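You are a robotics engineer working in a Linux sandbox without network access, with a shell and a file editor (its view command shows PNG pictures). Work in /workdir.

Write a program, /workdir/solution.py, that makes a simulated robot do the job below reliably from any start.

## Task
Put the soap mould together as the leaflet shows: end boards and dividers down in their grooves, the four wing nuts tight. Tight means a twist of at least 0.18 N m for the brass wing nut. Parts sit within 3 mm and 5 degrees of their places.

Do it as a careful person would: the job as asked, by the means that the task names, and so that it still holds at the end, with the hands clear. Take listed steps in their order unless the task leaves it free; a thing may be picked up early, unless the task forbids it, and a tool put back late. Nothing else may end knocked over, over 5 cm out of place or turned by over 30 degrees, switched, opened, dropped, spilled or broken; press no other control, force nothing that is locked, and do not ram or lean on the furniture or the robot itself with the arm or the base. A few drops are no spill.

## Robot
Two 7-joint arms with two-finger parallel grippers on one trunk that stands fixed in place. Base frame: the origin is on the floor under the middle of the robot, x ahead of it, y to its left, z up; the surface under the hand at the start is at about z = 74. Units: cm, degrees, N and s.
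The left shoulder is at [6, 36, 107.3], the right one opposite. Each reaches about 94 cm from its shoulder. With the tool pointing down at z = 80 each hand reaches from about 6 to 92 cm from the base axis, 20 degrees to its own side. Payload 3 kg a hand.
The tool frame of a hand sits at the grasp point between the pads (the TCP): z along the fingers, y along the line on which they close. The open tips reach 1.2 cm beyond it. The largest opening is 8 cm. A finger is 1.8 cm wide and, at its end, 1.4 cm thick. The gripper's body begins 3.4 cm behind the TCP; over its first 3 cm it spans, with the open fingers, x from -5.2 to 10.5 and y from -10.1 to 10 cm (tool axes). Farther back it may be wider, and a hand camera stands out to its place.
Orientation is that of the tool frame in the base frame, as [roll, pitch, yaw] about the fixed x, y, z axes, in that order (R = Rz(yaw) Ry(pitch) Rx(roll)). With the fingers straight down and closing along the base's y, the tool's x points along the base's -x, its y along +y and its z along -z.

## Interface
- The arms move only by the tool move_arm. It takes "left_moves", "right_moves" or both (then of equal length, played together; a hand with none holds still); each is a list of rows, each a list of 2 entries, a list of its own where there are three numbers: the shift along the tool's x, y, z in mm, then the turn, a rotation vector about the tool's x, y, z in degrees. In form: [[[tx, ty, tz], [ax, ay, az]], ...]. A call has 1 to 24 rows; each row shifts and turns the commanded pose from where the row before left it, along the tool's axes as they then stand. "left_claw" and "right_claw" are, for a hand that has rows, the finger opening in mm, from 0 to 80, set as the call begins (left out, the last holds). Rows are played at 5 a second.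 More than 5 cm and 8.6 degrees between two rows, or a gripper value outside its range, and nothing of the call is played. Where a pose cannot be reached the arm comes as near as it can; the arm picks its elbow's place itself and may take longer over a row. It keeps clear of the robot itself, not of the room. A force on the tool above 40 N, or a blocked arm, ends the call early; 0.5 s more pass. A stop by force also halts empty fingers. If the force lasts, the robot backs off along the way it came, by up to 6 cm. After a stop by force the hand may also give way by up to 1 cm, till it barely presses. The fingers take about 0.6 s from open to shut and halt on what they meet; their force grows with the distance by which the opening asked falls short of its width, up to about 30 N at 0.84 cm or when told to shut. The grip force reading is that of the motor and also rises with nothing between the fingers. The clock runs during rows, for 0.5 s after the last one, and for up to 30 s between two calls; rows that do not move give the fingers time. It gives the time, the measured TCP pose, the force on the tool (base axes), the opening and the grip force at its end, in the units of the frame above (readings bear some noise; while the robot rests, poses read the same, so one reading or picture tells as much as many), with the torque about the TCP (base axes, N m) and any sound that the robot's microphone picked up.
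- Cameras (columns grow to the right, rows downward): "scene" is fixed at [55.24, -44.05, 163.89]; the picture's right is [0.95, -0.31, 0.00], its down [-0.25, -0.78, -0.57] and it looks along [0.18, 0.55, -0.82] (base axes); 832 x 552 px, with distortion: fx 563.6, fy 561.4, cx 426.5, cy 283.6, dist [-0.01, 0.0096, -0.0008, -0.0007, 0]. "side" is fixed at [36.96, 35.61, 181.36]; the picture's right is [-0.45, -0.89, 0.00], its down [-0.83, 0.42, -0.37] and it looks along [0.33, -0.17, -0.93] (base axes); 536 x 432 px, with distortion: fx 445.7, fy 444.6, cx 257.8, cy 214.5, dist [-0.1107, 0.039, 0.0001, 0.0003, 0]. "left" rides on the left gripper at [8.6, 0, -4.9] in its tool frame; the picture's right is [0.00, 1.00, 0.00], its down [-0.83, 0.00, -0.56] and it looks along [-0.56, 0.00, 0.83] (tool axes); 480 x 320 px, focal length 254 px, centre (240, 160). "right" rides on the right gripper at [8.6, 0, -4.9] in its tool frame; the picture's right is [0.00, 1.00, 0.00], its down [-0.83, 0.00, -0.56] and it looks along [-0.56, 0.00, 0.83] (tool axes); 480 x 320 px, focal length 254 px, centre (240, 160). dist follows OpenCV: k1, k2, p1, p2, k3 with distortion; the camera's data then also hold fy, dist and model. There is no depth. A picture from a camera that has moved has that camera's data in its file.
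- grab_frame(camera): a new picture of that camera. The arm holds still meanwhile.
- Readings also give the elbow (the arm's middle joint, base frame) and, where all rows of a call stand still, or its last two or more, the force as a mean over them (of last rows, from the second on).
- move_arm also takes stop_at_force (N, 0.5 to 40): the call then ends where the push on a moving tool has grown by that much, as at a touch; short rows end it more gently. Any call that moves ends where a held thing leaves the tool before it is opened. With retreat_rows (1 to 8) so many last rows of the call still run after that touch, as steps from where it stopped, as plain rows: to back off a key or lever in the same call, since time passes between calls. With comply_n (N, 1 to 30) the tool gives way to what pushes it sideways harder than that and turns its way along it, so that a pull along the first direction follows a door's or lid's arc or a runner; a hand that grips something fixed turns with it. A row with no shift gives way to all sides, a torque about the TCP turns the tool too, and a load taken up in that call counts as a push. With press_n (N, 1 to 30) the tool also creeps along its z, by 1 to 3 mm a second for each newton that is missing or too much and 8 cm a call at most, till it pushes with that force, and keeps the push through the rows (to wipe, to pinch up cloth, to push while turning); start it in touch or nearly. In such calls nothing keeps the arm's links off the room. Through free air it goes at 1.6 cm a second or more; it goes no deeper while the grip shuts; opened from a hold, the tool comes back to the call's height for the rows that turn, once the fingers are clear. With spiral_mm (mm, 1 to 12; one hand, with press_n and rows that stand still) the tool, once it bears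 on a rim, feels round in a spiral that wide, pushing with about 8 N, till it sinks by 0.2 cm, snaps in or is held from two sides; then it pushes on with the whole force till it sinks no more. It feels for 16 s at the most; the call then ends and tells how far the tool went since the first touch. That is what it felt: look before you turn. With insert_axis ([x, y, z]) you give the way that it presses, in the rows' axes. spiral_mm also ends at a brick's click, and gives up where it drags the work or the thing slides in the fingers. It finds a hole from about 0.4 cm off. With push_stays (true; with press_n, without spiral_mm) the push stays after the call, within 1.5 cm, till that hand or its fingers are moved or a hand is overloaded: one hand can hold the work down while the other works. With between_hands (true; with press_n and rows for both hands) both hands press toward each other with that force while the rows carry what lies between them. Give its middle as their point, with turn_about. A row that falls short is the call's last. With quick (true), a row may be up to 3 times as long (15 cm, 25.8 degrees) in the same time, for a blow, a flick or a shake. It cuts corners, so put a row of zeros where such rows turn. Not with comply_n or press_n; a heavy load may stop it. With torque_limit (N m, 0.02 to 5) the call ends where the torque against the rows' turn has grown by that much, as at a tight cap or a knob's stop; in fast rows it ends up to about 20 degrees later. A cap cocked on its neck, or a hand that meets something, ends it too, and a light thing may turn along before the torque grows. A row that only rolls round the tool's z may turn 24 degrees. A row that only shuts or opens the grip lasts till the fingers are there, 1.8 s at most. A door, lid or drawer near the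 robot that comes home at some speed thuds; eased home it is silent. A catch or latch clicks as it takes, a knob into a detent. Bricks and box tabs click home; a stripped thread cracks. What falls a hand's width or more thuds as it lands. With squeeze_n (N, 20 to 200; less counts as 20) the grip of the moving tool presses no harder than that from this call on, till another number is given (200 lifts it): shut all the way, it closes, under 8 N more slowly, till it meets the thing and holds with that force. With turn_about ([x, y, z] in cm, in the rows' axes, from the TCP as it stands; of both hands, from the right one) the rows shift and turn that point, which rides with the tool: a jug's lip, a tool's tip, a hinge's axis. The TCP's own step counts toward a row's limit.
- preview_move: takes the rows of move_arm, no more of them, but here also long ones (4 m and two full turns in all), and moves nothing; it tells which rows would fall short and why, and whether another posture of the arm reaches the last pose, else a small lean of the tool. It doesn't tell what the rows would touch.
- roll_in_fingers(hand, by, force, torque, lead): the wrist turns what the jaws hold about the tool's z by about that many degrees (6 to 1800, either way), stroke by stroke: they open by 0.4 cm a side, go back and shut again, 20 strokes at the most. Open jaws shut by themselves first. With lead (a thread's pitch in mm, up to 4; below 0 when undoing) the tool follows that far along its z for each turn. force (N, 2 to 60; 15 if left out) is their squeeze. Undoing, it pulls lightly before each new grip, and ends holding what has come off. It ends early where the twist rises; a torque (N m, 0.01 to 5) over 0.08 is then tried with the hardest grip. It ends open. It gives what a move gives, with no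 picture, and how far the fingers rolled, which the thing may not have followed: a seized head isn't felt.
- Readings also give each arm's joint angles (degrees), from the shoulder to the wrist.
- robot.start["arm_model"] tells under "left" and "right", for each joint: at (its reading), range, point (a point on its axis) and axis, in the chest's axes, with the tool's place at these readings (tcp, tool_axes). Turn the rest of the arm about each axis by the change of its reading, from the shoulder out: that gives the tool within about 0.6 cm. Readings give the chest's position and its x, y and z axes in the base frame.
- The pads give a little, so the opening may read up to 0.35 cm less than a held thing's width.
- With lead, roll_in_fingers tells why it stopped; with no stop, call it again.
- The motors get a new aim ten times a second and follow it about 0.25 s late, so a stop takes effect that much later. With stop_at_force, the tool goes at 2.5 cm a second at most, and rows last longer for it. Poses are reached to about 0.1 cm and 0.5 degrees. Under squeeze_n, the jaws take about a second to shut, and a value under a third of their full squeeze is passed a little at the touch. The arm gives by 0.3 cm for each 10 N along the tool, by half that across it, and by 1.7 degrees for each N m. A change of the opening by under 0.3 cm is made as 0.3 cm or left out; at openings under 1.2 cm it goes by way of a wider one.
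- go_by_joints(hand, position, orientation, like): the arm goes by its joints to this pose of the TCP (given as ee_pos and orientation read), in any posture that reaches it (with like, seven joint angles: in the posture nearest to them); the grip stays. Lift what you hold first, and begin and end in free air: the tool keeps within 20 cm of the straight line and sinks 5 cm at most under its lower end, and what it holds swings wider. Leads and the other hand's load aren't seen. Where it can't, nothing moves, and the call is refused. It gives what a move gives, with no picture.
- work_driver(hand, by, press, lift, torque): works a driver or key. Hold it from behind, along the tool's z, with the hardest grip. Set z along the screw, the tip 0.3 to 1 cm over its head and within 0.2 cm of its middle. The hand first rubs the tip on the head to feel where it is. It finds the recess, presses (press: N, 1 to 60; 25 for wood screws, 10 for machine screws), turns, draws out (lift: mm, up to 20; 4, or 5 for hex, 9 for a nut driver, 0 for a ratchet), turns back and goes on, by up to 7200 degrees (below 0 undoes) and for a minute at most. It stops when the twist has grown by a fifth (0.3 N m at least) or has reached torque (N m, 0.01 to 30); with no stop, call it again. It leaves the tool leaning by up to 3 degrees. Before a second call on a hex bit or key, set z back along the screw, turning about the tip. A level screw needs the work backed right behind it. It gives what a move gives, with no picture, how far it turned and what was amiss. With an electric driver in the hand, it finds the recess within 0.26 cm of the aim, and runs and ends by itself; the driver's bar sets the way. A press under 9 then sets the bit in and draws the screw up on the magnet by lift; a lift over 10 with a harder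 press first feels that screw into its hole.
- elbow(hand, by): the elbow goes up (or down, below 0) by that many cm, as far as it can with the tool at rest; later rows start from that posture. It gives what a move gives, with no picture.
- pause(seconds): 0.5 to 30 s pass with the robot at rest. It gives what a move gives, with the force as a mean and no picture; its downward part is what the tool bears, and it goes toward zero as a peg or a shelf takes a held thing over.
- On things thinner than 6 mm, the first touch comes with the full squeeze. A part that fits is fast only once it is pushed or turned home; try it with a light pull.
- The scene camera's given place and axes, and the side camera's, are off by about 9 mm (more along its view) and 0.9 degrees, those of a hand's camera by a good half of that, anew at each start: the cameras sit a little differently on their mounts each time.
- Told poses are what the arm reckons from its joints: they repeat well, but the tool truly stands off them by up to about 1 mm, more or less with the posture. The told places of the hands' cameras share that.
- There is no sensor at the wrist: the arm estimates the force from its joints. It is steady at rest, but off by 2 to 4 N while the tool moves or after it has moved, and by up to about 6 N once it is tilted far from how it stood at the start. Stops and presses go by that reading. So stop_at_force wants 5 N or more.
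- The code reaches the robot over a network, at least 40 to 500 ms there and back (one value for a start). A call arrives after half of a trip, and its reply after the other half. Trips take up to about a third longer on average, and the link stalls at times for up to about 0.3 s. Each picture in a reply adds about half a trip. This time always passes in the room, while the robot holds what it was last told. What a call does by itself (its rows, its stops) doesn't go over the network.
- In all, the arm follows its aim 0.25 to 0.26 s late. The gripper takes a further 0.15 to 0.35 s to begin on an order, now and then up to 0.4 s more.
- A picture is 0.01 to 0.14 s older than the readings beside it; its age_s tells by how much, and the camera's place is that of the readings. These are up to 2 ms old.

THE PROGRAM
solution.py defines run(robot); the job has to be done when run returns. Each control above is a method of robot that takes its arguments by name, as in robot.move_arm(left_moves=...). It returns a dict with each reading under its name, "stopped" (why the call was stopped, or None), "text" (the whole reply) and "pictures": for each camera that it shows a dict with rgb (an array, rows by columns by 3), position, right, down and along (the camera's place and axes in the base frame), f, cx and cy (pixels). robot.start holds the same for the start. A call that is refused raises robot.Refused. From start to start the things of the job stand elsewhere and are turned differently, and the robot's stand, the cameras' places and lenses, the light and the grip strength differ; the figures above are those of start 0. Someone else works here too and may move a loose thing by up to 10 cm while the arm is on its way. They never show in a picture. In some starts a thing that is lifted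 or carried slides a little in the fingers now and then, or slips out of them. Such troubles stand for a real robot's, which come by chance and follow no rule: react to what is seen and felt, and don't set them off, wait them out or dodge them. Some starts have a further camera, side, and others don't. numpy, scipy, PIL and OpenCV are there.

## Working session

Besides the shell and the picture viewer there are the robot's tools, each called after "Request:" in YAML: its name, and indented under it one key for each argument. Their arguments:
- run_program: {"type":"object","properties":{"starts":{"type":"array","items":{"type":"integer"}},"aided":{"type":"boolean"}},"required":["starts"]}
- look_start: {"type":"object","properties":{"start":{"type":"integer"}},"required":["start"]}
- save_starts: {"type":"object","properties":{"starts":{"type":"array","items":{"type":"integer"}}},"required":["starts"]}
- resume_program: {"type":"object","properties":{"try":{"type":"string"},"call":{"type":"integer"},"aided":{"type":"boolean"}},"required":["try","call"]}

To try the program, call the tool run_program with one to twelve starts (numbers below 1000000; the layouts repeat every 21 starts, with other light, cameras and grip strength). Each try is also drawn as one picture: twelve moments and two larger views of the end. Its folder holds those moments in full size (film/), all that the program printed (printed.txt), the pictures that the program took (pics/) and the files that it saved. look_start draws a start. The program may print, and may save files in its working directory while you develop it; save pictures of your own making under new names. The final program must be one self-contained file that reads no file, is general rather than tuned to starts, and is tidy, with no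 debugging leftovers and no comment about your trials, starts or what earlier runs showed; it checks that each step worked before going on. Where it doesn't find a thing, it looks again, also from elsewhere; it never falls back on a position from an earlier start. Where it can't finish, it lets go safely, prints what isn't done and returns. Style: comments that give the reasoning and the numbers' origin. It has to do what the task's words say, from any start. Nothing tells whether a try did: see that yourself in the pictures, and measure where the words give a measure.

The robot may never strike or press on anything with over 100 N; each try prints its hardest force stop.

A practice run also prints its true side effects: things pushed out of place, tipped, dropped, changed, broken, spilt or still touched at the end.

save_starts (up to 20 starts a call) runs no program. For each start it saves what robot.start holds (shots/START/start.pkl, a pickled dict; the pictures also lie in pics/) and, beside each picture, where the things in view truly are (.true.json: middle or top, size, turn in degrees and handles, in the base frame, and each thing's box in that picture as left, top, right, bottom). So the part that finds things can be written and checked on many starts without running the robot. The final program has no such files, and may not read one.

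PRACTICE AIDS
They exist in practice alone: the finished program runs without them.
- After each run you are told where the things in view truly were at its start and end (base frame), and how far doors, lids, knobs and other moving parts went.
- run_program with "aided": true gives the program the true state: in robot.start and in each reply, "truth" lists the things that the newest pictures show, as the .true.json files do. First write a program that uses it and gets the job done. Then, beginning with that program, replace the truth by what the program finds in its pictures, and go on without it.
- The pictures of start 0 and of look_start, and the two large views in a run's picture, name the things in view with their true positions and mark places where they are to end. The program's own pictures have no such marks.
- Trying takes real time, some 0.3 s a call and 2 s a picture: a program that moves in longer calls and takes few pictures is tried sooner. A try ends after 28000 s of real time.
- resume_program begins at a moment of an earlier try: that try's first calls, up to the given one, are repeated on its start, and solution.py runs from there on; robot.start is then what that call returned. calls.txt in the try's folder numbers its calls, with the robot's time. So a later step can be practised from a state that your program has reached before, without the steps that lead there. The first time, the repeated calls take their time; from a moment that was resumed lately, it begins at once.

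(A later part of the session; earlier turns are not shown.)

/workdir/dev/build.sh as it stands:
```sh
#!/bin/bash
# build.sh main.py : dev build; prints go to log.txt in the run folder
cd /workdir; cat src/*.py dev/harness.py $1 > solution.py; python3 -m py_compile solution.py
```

```bash
cd /workdir; cat src/h_job.py; cat dev/x2.py; cat dev/harness.py
```

```text
# ---------------------------------------------------------------- handling
def between_pads(shape, pose):
    """The pose in the tool frame once the pads have centred a thing and turned it square to them."""
    axis = pose.R[:, np.abs(pose.R[1]).argmax()]
    pose = Pose(R=turn(np.degrees(np.cross(axis * np.sign(axis[1]), [0, 1, 0])))) @ pose
    return pose.shifted([0, -pose(shape.middle)[1], 0])


def resting(shape, xy, R, level=TABLE):
    """The pose, turned by R, at which a shape's middle is over xy and its lowest point at that level."""
    lowest = (np.concatenate(shape.corners) @ R[2]).min()
    return Pose(np.append(xy - (R @ shape.middle)[:2], level - lowest), R)


def skimming(point, R, level=TABLE):
    """The tool's pose that has a low point between the pads, their lowest corner 0.8 mm over that level."""
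    height = level + 0.08 - 1.25 * R[2, 2] + 0.9 * abs(R[2, 0])
    # The more the hand leans, the nearer the point has to be to that corner.
    x = -np.clip(1.2 * R[2, 0], -0.6, 0.6)
    return Pose(point - R @ [x, 0, (point[2] - height - x * R[2, 0]) / R[2, 2]], R)


def way_out(thing, tool):
    """A hand leaves a thing upward; a side that stands on its end, back along the fingers."""
    return -tool.R[:, 2] if thing.on_end else UP


class Grip:
    """The tool's pose in a thing's frame, and the thing's width between the pads."""

    def __init__(self, pose, width, play=0.6, spread=0.0):
        self.pose, self.width, self.spread = pose, width, spread
        # How far the fingers lean when the thing is upright.
        self.lean = np.linalg.norm(pose.tool_lean)
        # Under 1.2 cm the fingers go by way of a wider opening.
        self.opening = min(max(width + 2 * play, 1.4), 8.0)

    def holds(self, opening):
        """The pads give, so the opening reads up to 0.35 cm less than the width."""
        return max(self.width - 0.37 - self.spread, 0.1) < opening < self.width + 0.15 + self.spread


class Hands:
    """Takes, carries and sets down things."""

    def __init__(self, robot):
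        self.bench = Bench()
        self.arms = self.left, self.right = [Arm(robot, name, self.bench) for name in ('left', 'right')]
        self.unfinished = []  # the grips, as (arm, pose), that did not end with the thing set down

    def use(self, arm):
        """The arms work one at a time; the other waits beside the robot."""
        for other in self.arms:
            if other is not arm or arm.astray:
                other.park()
        return arm

    @staticmethod
    def can_come_down(arm, relief, poses, opening, strained=False):
        """For each pose, whether the arm reaches it and the hand has room on its way down to it."""
        able = relief.admits(poses, opening) if poses else np.zeros(0, bool)
        for rise in (0.0, 9.0):
            if able.any():
                q, stretch = arm.kinematics.solve([pose.raised(rise) for pose in itertools.compress(poses, able)])
                able[able] = arm.kinematics.within(q, stretch, strained) & relief.admits_arm(arm.kinematics.forearm(q))
        return able

    def can_grip(self, arm, relief, shape, poses, grip, strained=False):
        """For each of these poses of a part, whether the arm can take or leave it there by this grip."""
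        tools = [pose @ grip.pose for pose in poses]
        able = self.can_come_down(arm, relief, tools, grip.opening, strained)
        # To a side on its end the hand comes from over its top, 6 cm off.
        for rise in (0, 12) if poses and Thing(shape, poses[0]).on_end else ():
            beside = [tool.shifted(rise * UP - 6 * tool.R[:, 2]) for tool in itertools.compress(tools, able)]
            able[able] = self.can_come_down(arm, relief, beside, grip.opening)
        return able

    def choose(self, thing, grips, goals, arms, strained=False):
        """The first grip, with an arm and a goal, that serves both to take the thing and to put it there.

        One that has gone wrong in that very place comes last, and is given up after the second time.
        """
        def failures(grip, arm):
            return sum(other is arm and pose.near(thing.pose @ grip.pose, 1.0, 12.0) for other, pose in self.unfinished)
        relief = Relief(self.bench, [thing])
        for grip, arm in sorted(itertools.product(grips, arms), key=lambda pair: failures(*pair)):
            if failures(grip, arm) < 2 and self.can_grip(arm, relief, thing.shape, [thing.pose], grip, strained)[0]:
                for first in range(0, len(goals), 200):
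                    able = self.can_grip(arm, relief, thing.shape, goals[first:first + 200], grip)
                    if able.any():
                        return arm, grip, goals[first + able.argmax()]
        return None

    def sees(self, arm, things, freedom=STANDING, view=None):
        """Fits things to a new picture; someone may have moved them since they were last seen."""
        poses = [thing.pose for thing in things]
        share = fit(things, [view or arm.look()], self.bench.scene(arm.name), freedom, SEARCHING[1:])
        if share > (STILL_THERE if things[0].pose.near(poses[0], 0.4, 3.0) else FOUND):
            return True
        for thing, pose in zip(things, poses):
            thing.pose = pose
        return False

    def relook(self, arm, things, freedom=STANDING, view=None):
        if not self.sees(arm, things, freedom, view):
            raise Failed(f'the {things[0].shape.name} is not where it was')

    def lower(self, arm, goal, within=0.3):
        """Straight to a pose that should be free, feeling for what may be in the way."""
        arm.move(goal, step=0.5, settle=1, stop_at_force=10)
        if arm.pose.distance(goal) > within:
            raise Failed(f'the {arm.name} hand met something at {np.round(arm.pose.p, 1)}')

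    def close_on(self, arm, things, grip):
        """Grips the first of some things that stand together."""
        thing = things[0]
        goal = thing.pose @ grip.pose
        out = way_out(thing, goal)
        # From 6 cm off the camera sees the thing ahead of the fingers.
        self.use(arm).travel(goal.shifted(6 * out), claw=grip.opening)
        view = arm.look()
        if thing.racked:
            self.relook(arm, self.bench.rack(), view=view)
        self.relook(arm, things, view=view)
        goal = thing.pose @ grip.pose
        self.unfinished.append((arm, goal))
        # The last stretch runs along the pads, for a board that leans.
        closing = goal.R[:, 1]
        arm.move(goal.shifted(4 * unit(out - out @ closing * closing)))
        self.lower(arm, goal)
        arm.hold = grip
        # The pads turn a lying nut square, which presses it on the table; a soft grip leaves the arm time to give.
        if grip.spread:
            arm.grip(0, rows=7, squeeze_n=20)
        if not grip.holds(arm.grip(0, rows=6, squeeze_n=200)) or arm.stopped:
            raise Failed(f'the fingers missed the {thing.shape.name}')

    def take(self, arm, thing, grip):
        self.close_on(arm, [thing], grip)
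        view = arm.look()
        held = view.tool.inverse() @ thing.pose
        arm.load, arm.origin = thing, thing.pose
        thing.pose = arm.gripped = held if grip.spread else between_pads(thing.shape, held)
        thing.holder, thing.racked = arm.name, False
        arm.sighted = self.sight(arm, view, arm.gripped)
        # A board that has fallen into the mould may be jammed in a groove; a stiff pull would lift the side too.
        if arm.origin.lean > 6 and arm.origin(thing.shape.middle)[2] > FLOOR:
            if not arm.move(arm.aim.raised(4.8), step=0.2, comply_n=2):
                raise Failed(f'the {thing.shape.name} did not come free')
            arm.aim = arm.look().tool

    def sight(self, arm, view, guess):
        """The load's pose in the tool frame as one picture gives it; it is free to slide and pivot on the pads."""
        thing = Thing(arm.load.shape, guess)
        thing.holder = arm.name
        scene = [other for other in self.bench.scene(arm.name) if other is not arm.load]
        fit([thing], [view], scene, (0.4, 0.03, 0.4, 0.3, 3.0, 0.3), (0.6, 0.3, 0.15, 0.15))
        return thing.pose

    def release(self, arm):
        """Lets go and backs off till the camera sees the thing."""
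        thing = arm.load
        thing.pose = arm.look().tool @ thing.pose
        thing.holder = arm.load = None
        self.unfinished.pop()
        arm.grip(arm.hold.opening)
        arm.hold = None
        arm.move(arm.aim.shifted(7 * way_out(thing, arm.aim)), step=2.0)

    def check_load(self, arm, view):
        """Makes sure that the load is still there, and measures how it lies in the fingers."""
        thing = arm.load
        if not arm.hold.holds(arm.opening):
            raise Failed(f'the {thing.shape.name} slipped out of the fingers')
        sighted = self.sight(arm, view, arm.sighted)
        change = sighted @ arm.sighted.inverse()
        corners = arm.gripped(np.concatenate(thing.shape.corners))
        print('    slid', thing.shape.name, np.abs(change(corners) - corners).max(0), change.p, turn_vector(change.R))  # DEV
        # A picture tells this well only for a wide part; a board held by its faces shows just an edge.
        wide = thing.shape is SIDE or thing.shape is not NUT and abs(arm.gripped.R[1, 1]) > 0.9
        if wide and np.abs(change(corners) - corners).max() > 0.15:
            arm.gripped, arm.sighted = change @ arm.gripped, sighted
        thing.pose = arm.gripped
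        fit([thing], [view], self.bench.scene(arm.name), (0.01, 0.03, 0.01, 0.3, 0.05, 0.3))

    def put_down(self, arm, goal):
        """Sets the load on the table."""
        thing, tool = arm.load, goal @ arm.hold.pose
        # It may hang lower in the fingers than it was taken, most of all a side that hangs endways.
        sag = 4.0 if Thing(thing.shape, goal).on_end else 1.0
        arm.travel(tool.raised(sag + 1))
        self.check_load(arm, arm.look())
        if thing.shape is SIDE:
            # On its end it topples from 5 degrees of lean, so it is set right and pressed down lightly.
            tool = (goal @ thing.pose.inverse()).raised(-0.15)
            arm.move(tool.raised(sag + 1))
        self.lower(arm, tool, within=sag)
        self.release(arm)
        if thing.shape is SIDE:
            thing.pose = thing.pose.at_height(goal.p[2])

    def carry(self, thing, grips, goals, strained=False):
        """Moves a thing to the first of these places on the table that it can get to; returns the arm, if any."""
        plan = self.choose(thing, grips, goals, self.arms if thing.shape in (NUT, SIDE) else self.arms[::-1], strained)
        if plan:
            self.take(plan[0], thing, plan[1])
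            self.put_down(plan[0], plan[2])
        return plan and plan[0]

    def slide(self, arm, things, grip, poses):
        """Leads the first of some things along the table through these poses; True if they are then seen."""
        self.close_on(arm, things, grip)
        # The route holds only if no one has moved them meanwhile.
        first = poses[0]
        if things[0].pose.near(first, 1.0, 4.0):
            for k in range(1, len(poses), 8):
                arrived = arm.play([pose @ grip.pose for pose in poses[k:k + 8]])
                led = arm.pose @ grip.pose.inverse()
                place_together(things, Pose([*led.p[:2], first.p[2]], turn([0, 0, led.yaw - first.yaw]) @ first.R))
                if not (arrived and self.sees(arm, things) and things[0].pose.near(led, 1.5, 6.0)):
                    break
        arm.grip(grip.opening)
        arm.hold = None
        arm.move(arm.aim.raised(8), step=2.5)
        return self.sees(arm, things)

    def let_go(self):
        """After a mishap: what is still held goes back where it came from, and the hands rise clear."""
        for arm in self.arms:
            arm.aim = arm.look().tool
            if arm.load and arm.hold.holds(arm.opening):
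                goal = arm.origin @ arm.load.pose.inverse()
                try:
                    arm.travel(goal.raised(2.5))
                    arm.move(goal, step=0.3, settle=1, stop_at_force=8)
                except Failed as reason:
                    print(f'Letting go here: {reason}.')
            if arm.load:
                arm.load.holder, arm.load.pose, arm.load = None, arm.origin, None
            if arm.hold:
                arm.grip(arm.hold.opening)
                arm.hold = None
            if arm.aim.p[2] < self.bench.skyline + 8:
                arm.move(arm.aim.at_height(self.bench.skyline + 9), step=1.5)

    def line_up(self, arm, place):
        """Brings the load to the pose that `place` gives for each new picture."""
        for _ in range(4):
            view = arm.look()
            self.check_load(arm, view)
            want = place(view) @ arm.load.pose.inverse()
            corners = np.concatenate(arm.load.solids())
            error = np.abs(want(corners) - view.tool(corners)).max(0)
            print('    line_up', error)  # DEV
            # The arm's own friction leaves about 0.5 mm.
            if (error < [0.07, 0.07, 0.12]).all():
                break
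            arm.move(want @ view.tool.inverse() @ arm.aim, settle=1)
def run(robot):
    job=begin(robot)
    try: job.finish()
    except Exception: print(traceback.format_exc()[-500:])


# ================= dev harness
import pickle,sys,os,time,io
np.set_printoptions(precision=2,suppress=True,linewidth=200)
class Proxy:
    def __init__(s,robot,n=0): s.r=robot; s.n=n; s.start=robot.start; s.Refused=robot.Refused; s.clock=0; s.truth={}
    def __getattr__(s,k):
        f=getattr(s.r,k)
        def g(**kw):
            s.n+=1; out=f(**kw); s.clock=out.get('clock',s.clock); s.last=out
            if k=='move_arm': s.lastmove=out
            return out
        return g
SHAPES=dict(BASE=BASE,SIDE=SIDE,END=END,DIVIDER=DIVIDER,NUT=NUT,BLOCK=BLOCK)
class Pk(pickle.Pickler):
    def persistent_id(s,o):
        if isinstance(o,Proxy): return 'robot'
        if isinstance(o,Shape): return [k for k,v in SHAPES.items() if v is o][0]
        if isinstance(o,type) and globals().get(o.__name__) is o and o.__module__==__name__: return 'class:'+o.__name__
        if isinstance(o,Grid): return 'grid:%r'%o.cell
class Un(pickle.Unpickler):
    def persistent_load(s,i):
        if i=='robot': return PROXY
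        if i.startswith('class:'): return globals()[i[6:]]
        if i.startswith('grid:'): return Grid(float(i[5:]))
        return SHAPES[i]
def dump(o,f):
    with open(f,'wb') as fh: Pk(fh).dump(o)
def load(f): return Un(open(f,'rb')).load()
def checkpoint(job,tag=''):
    dump((job,PROXY.n),f'state_{PROXY.n}.pkl'); print(f'[checkpoint {PROXY.n} t={PROXY.clock}] {tag}')
def begin(robot,state=None):
    global PROXY
    PROXY=Proxy(robot)
    if state:
        job,PROXY.n=load(state); return job
    return Job(PROXY)
import traceback
VERBOSE=True; OVERLAY=True; DUMP=True
def pstr(p): return f'{p.p} r{turn_vector(p.R if p.R[2,2]>-0.3 else p.R@np.diag([-1.,1,-1]))}'
_play=Arm.play
def play(self,poses,claw=None,**o):
    ok=_play(self,poses,claw,**o)
    if VERBOSE: print(f'{PROXY.n} t{PROXY.clock} {self.name[0]} {sys._getframe(1).f_code.co_name}<{sys._getframe(2).f_code.co_name} n{len(poses)} p{self.pose.p} e{self.pose.p-poses[-1].p} F{self.force} Tz{self.torque[2]} o{self.opening} q{self.joints.round().astype(int).tolist()}'.replace(', ',',')+(f' STOP {self.stopped[:70]}' if self.stopped else '')+''.join(' SOUND '+l for l in PROXY.lastmove['text'].split('\n') if 'sound' in l.lower() or 'hear' in l.lower()))
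    if ok and self.pose.distance(poses[-1])>0.7: print('SHORT',self.joints,PROXY.lastmove['text'][:700])
    return ok
Arm.play=play
_fit=fit
def fit(things,views,scene,freedom=STANDING,reaches=TRACKING):
    if len(views)==1 and DUMP:
        v=views[0]; v2=object.__new__(View); v2.__dict__={k:x for k,x in v.__dict__.items() if k not in('colours','materials','clear','dbg')}
        v2.rgb=None; blob=io.BytesIO(); Pk(blob).dump((things,v2,scene,freedom,reaches))
        if not hasattr(v,'saved'): v.saved=PROXY.n; v.count=0; cv2.imwrite(f'v_{v.saved:04d}.png',v.rgb[...,::-1])
        open(f'v_{v.saved:04d}_{v.count}.pkl','wb').write(blob.getvalue()); v.count+=1
    before=things[0].pose; sh=_fit(things,views,scene,freedom,reaches); t=things[0]
    if len(views)==1:
        if VERBOSE: print(f'    fit {t.shape.name}{"+%d"%(len(things)-1) if len(things)>1 else ""} {"held" if t.holder else ""} share {sh:.2f} {pstr(t.pose)} d{t.pose.p-before.p} {turn_vector(t.pose.R@before.R.T)}')
        if OVERLAY:
            v=views[0]
            if not hasattr(v,'dbg'): v.dbg=cv2.resize(v.rgb,None,fx=2,fy=2,interpolation=cv2.INTER_CUBIC); v.num=PROXY.n
            for th in things:
                i,o,g=edge_offsets(v,th,[x for x in scene if x not in things]+things,0.2)
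                for p,oo in zip(v.project(th.seen_from(v)(th.shape.points[i])),o):
                    cv2.circle(v.dbg,tuple(np.round((p+.5)*2-.5).astype(int)),1,(0,255,0) if abs(oo)<1.5 else (255,0,255),-1)
            cv2.imwrite(f'fit_{v.num:04d}.jpg',v.dbg[...,::-1])
    return sh
_find_all=Bench.find_all
def find_all(self,views):
    strip=[]
    for v in views:
        v2=object.__new__(View); v2.__dict__={k:x for k,x in v.__dict__.items() if k not in('colours','materials','clear','dbg')}; strip.append(v2)
    dump((strip,self),f'survey_{PROXY.n}.pkl'); t0=time.process_time()
    try: _find_all(self,views)
    finally: print(f'survey {PROXY.n} took {time.process_time()-t0:.1f}',[(t.shape.name,t.seat,t.middle.round(1).tolist()) for t in self.things])
Bench.find_all=find_all
def _wrap(name):
    f=getattr(Job,name)
    def g(self,*a,**k):
        print(f'== {name} {PROXY.n} t={PROXY.clock}',[x.shape.name if isinstance(x,Thing) else x.name if isinstance(x,(Arm,Shape)) else x for x in a if isinstance(x,(Thing,Arm,int,Shape))])
        if name in('mount_sides','insert_boards','fit_nuts','survey') and PROXY.n>5: dump((self,PROXY.n),f'state_{PROXY.n}.pkl')
        return f(self,*a,**k)
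    setattr(Job,name,g)
for _n in 'right_side fetch_side move_board insert_board make_room survey slide find_mould mount_sides insert_boards fit_nuts take insert move_nut start_thread screw_down let_go'.split(): _wrap(_n)
_print=print; _LOG=None
def print(*a,**k):
    global _LOG
    if _LOG is None: _LOG=open('log.txt','w')
    _print(*a,file=_LOG,flush=True)
    if a and isinstance(a[0],str) and (a[0].startswith('[') or a[0].startswith('!')) or sys._getframe(1).f_code.co_name in('run','finish','let_go'): _print(*a,f'({PROXY.n})')
```

```bash
cd /workdir; dev/build.sh dev/x2.py; cd dev; timeout 500 python3 t_nuts.py 0 3 7 11 13 17 2>&1 | tail -30 | cut -c1-200
```

```text
0 32 slide(59,9,-88) l[83 40]:t0,w3.8,s69.3 l[78 16]:t34,w3.8,s65.7^ L l[77 34]:t0,w3.8,s62.7 l[78 16]:t34,w3.8,s67.7^ L l[67 55]:t34,w3.8,s69.2^ L slide(70,37,-12) l[91 13]:t45,w2.0,s71.3 l[62 58]:t3
3 35 slide(74,-3,15) l[69 10]:t0,w2.0,s60.5 slide(64,4,-88) l[64 42]:t34,w3.8,s51.8^ L l[89 15]:t30,w2.0,s70.6 l[76 30]:t34,w3.8,s61.3^ L l[78 12]:t0,w2.0,s68.6 l[76 30]:t34,w3.8,s66.5^ L slide(66,-2,
7 27 l[71 26]:t10,w3.8,s58.4 slide(62,4,92) l[62 34]:t34,w3.8,s56.2^ L l[87 27]:t10,w3.8,s70.3 l[64 32]:t34,w3.8,s58.4^ L l[77 28]:t34,w3.8,s59.8^ L slide(71,-4,168) l[90 14]:t40,w2.0,s71.3 l[64 34]:t
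11 29 l[59  5]:t0,w2.0,s53.6 slide(61,3,-89) l[60 30]:t34,w3.8,s59.7^ L l[89 23]:t20,w2.0,s70.3 l[60 30]:t34,w3.8,s59.8^ L l[76 22]:t0,w3.8,s62.9 l[60 30]:t34,w3.8,s59.8^ L slide(62,22,-85) r[87 -5]:t
13 13 l[64 21]:t34,w3.8,s57.5^ l[70 10]:t34,w3.8,s67.3^ slide(61,3,89) L L l[89  7]:t35,w3.8,s71.5 l[70 30]:t34,w3.8,s62.7^ L l[79 29]:t0,w3.8,s66.0 l[70 30]:t34,w3.8,s62.5^ L
17 62 l[59 -1]:t0,w3.8,s57.1 r[63 18]:t34,w3.8,s64.2^ slide(61,3,-89) l[74 42]:t34,w3.8,s65.2^ L slide(61,-2,-89) l[60 28]:t0,w3.8,s46.6^ slide(61,3,-89) L slide(61,21,-89) r[87 -6]:t35,w2.0,s70.4 r[ 
```

Request:
run_program:
  starts: [1033]

```text
start 1033: the program ran to its end; ended at 1334 s after 685 calls; force stops 0; side effects: none; picture: runs/065_start1033/film.png
truly, at the start (base frame, cm): mould base middle [75.2, 5.7, 77.8], turned 15.0 degrees; mould side middle [70.1, 41.2, 76.6], turned 2.0 degrees; mould side middle [72.4, 46.7, 76.6], turned -2.0 degrees; end board middle [78.9, -10.4, 77.4], turned -115.0 degrees; mould divider middle [77.2, -14.0, 78.3], turned -115.0 degrees; mould divider middle [75.5, -17.7, 78.3], turned -115.0 degrees; mould divider middle [73.8, -21.3, 78.3], turned -115.0 degrees; mould divider middle [72.1, -24.9, 78.3], turned -115.0 degrees; end board middle [70.5, -28.6, 77.4], turned -115.0 degrees; brass wing nut middle [86.0, 31.4, 74.6], turned 131.0 degrees; brass wing nut middle [68.5, 55.2, 74.6], turned -14.0 degrees; brass wing nut middle [64.0, 28.2, 74.6], turned -29.0 degrees; brass wing nut middle [75.2, 22.8, 74.6], turned 120.0 degrees; slotted block middle [74.7, -19.5, 75.2], turned -115.0 degrees
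truly, at the end (base frame, cm): mould base middle [61.5, 4.0, 77.8], turned 83.0 degrees; mould side middle [56.8, 4.6, 78.4], turned -97.0 degrees; mould side middle [66.1, 3.4, 78.4], turned 83.0 degrees; end board middle [62.8, 14.2, 78.4], turned -97.0 degrees; mould divider middle [62.2, 9.9, 79.3], turned -97.0 degrees; mould divider middle [61.6, 5.9, 79.3], turned -97.0 degrees; mould divider middle [61.2, 2.0, 79.3], turned -97.0 degrees; mould divider middle [60.6, -2.0, 79.3], turned -97.0 degrees; end board middle [60.2, -6.3, 78.4], turned -97.0 degrees; brass wing nut middle [67.8, 16.1, 82.0], turned -94.0 degrees; brass wing nut middle [55.2, -8.1, 82.0], turned -119.0 degrees; brass wing nut middle [64.5, -9.3, 82.0], turned -117.0 degrees; brass wing nut middle [58.4, 17.3, 82.0], turned -100.0 degrees
The mould is together. (685)
```

```bash
cd /workdir; ls runs | tail -3; cat runs/065_start1033/printed.txt; grep -n "twist\|STOP" runs/065_start1033/log.txt | grep -v "True$" | cut -c1-170 | head -30
```

```text
064_start1031
064_start1032
065_start1033
The mould is together. (685)
525:328 t561.2 l screw<screw_down n23 p[67.73 15.88 82.58] e[ 0.01 -0.01  0.09] F[ 0.3 -1.1  0.5] Tz-0.09 o1.3 q[3,38,17,104,-16,40,-82] STOP stopped in row 10 (left hand
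529:    twist 0.43 False
674:433 t783.3 l screw<screw_down n23 p[58.36 17.2  82.53] e[0.02 0.08 0.03] F[-0.5 -0.5  0.3] Tz-0.08 o1.36 q[-33,40,52,122,-50,42,-72] STOP stopped in row 8 (left hand)
677:    twist 0.53 False
804:535 t1016.8 l screw<screw_down n23 p[64.56 -9.35 82.53] e[-0.03 -0.01  0.04] F[-1.1 -0.1  0.4] Tz0.04 o1.33 q[23,54,20,76,-21,54,-82] STOP stopped in row 9 (left hand
809:    twist 0.49 False
942:640 t1250.1 l screw<screw_down n23 p[55.11 -8.1  82.43] e[-0.03  0.07 -0.07] F[-1.1  0.3  0.2] Tz-0.02 o1.36 q[0,53,49,98,-49,53,-73] STOP stopped in row 8 (left hand
945:    twist 0.48 False
```

View /workdir/runs/065_start1033/film.png

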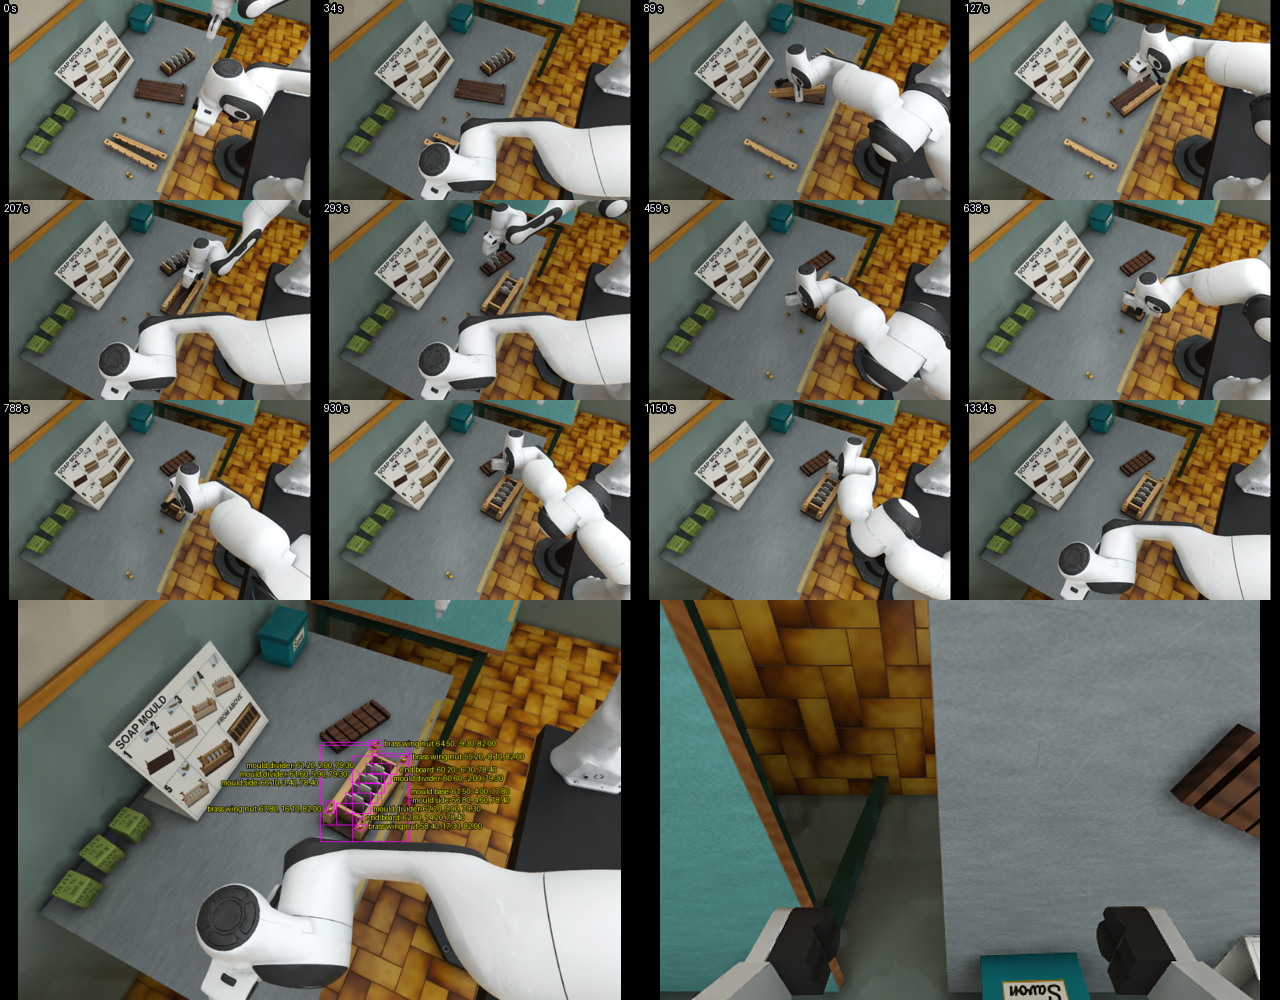

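```bash
cd /workdir
rm -rf /tmp/src_ctx12; cp -r src /tmp/src_ctx12; df -h /workdir | tail -1; du -sh runs
```

```text
/dev/vda        252G   11G   71G  13% /
8.8G	runs
```

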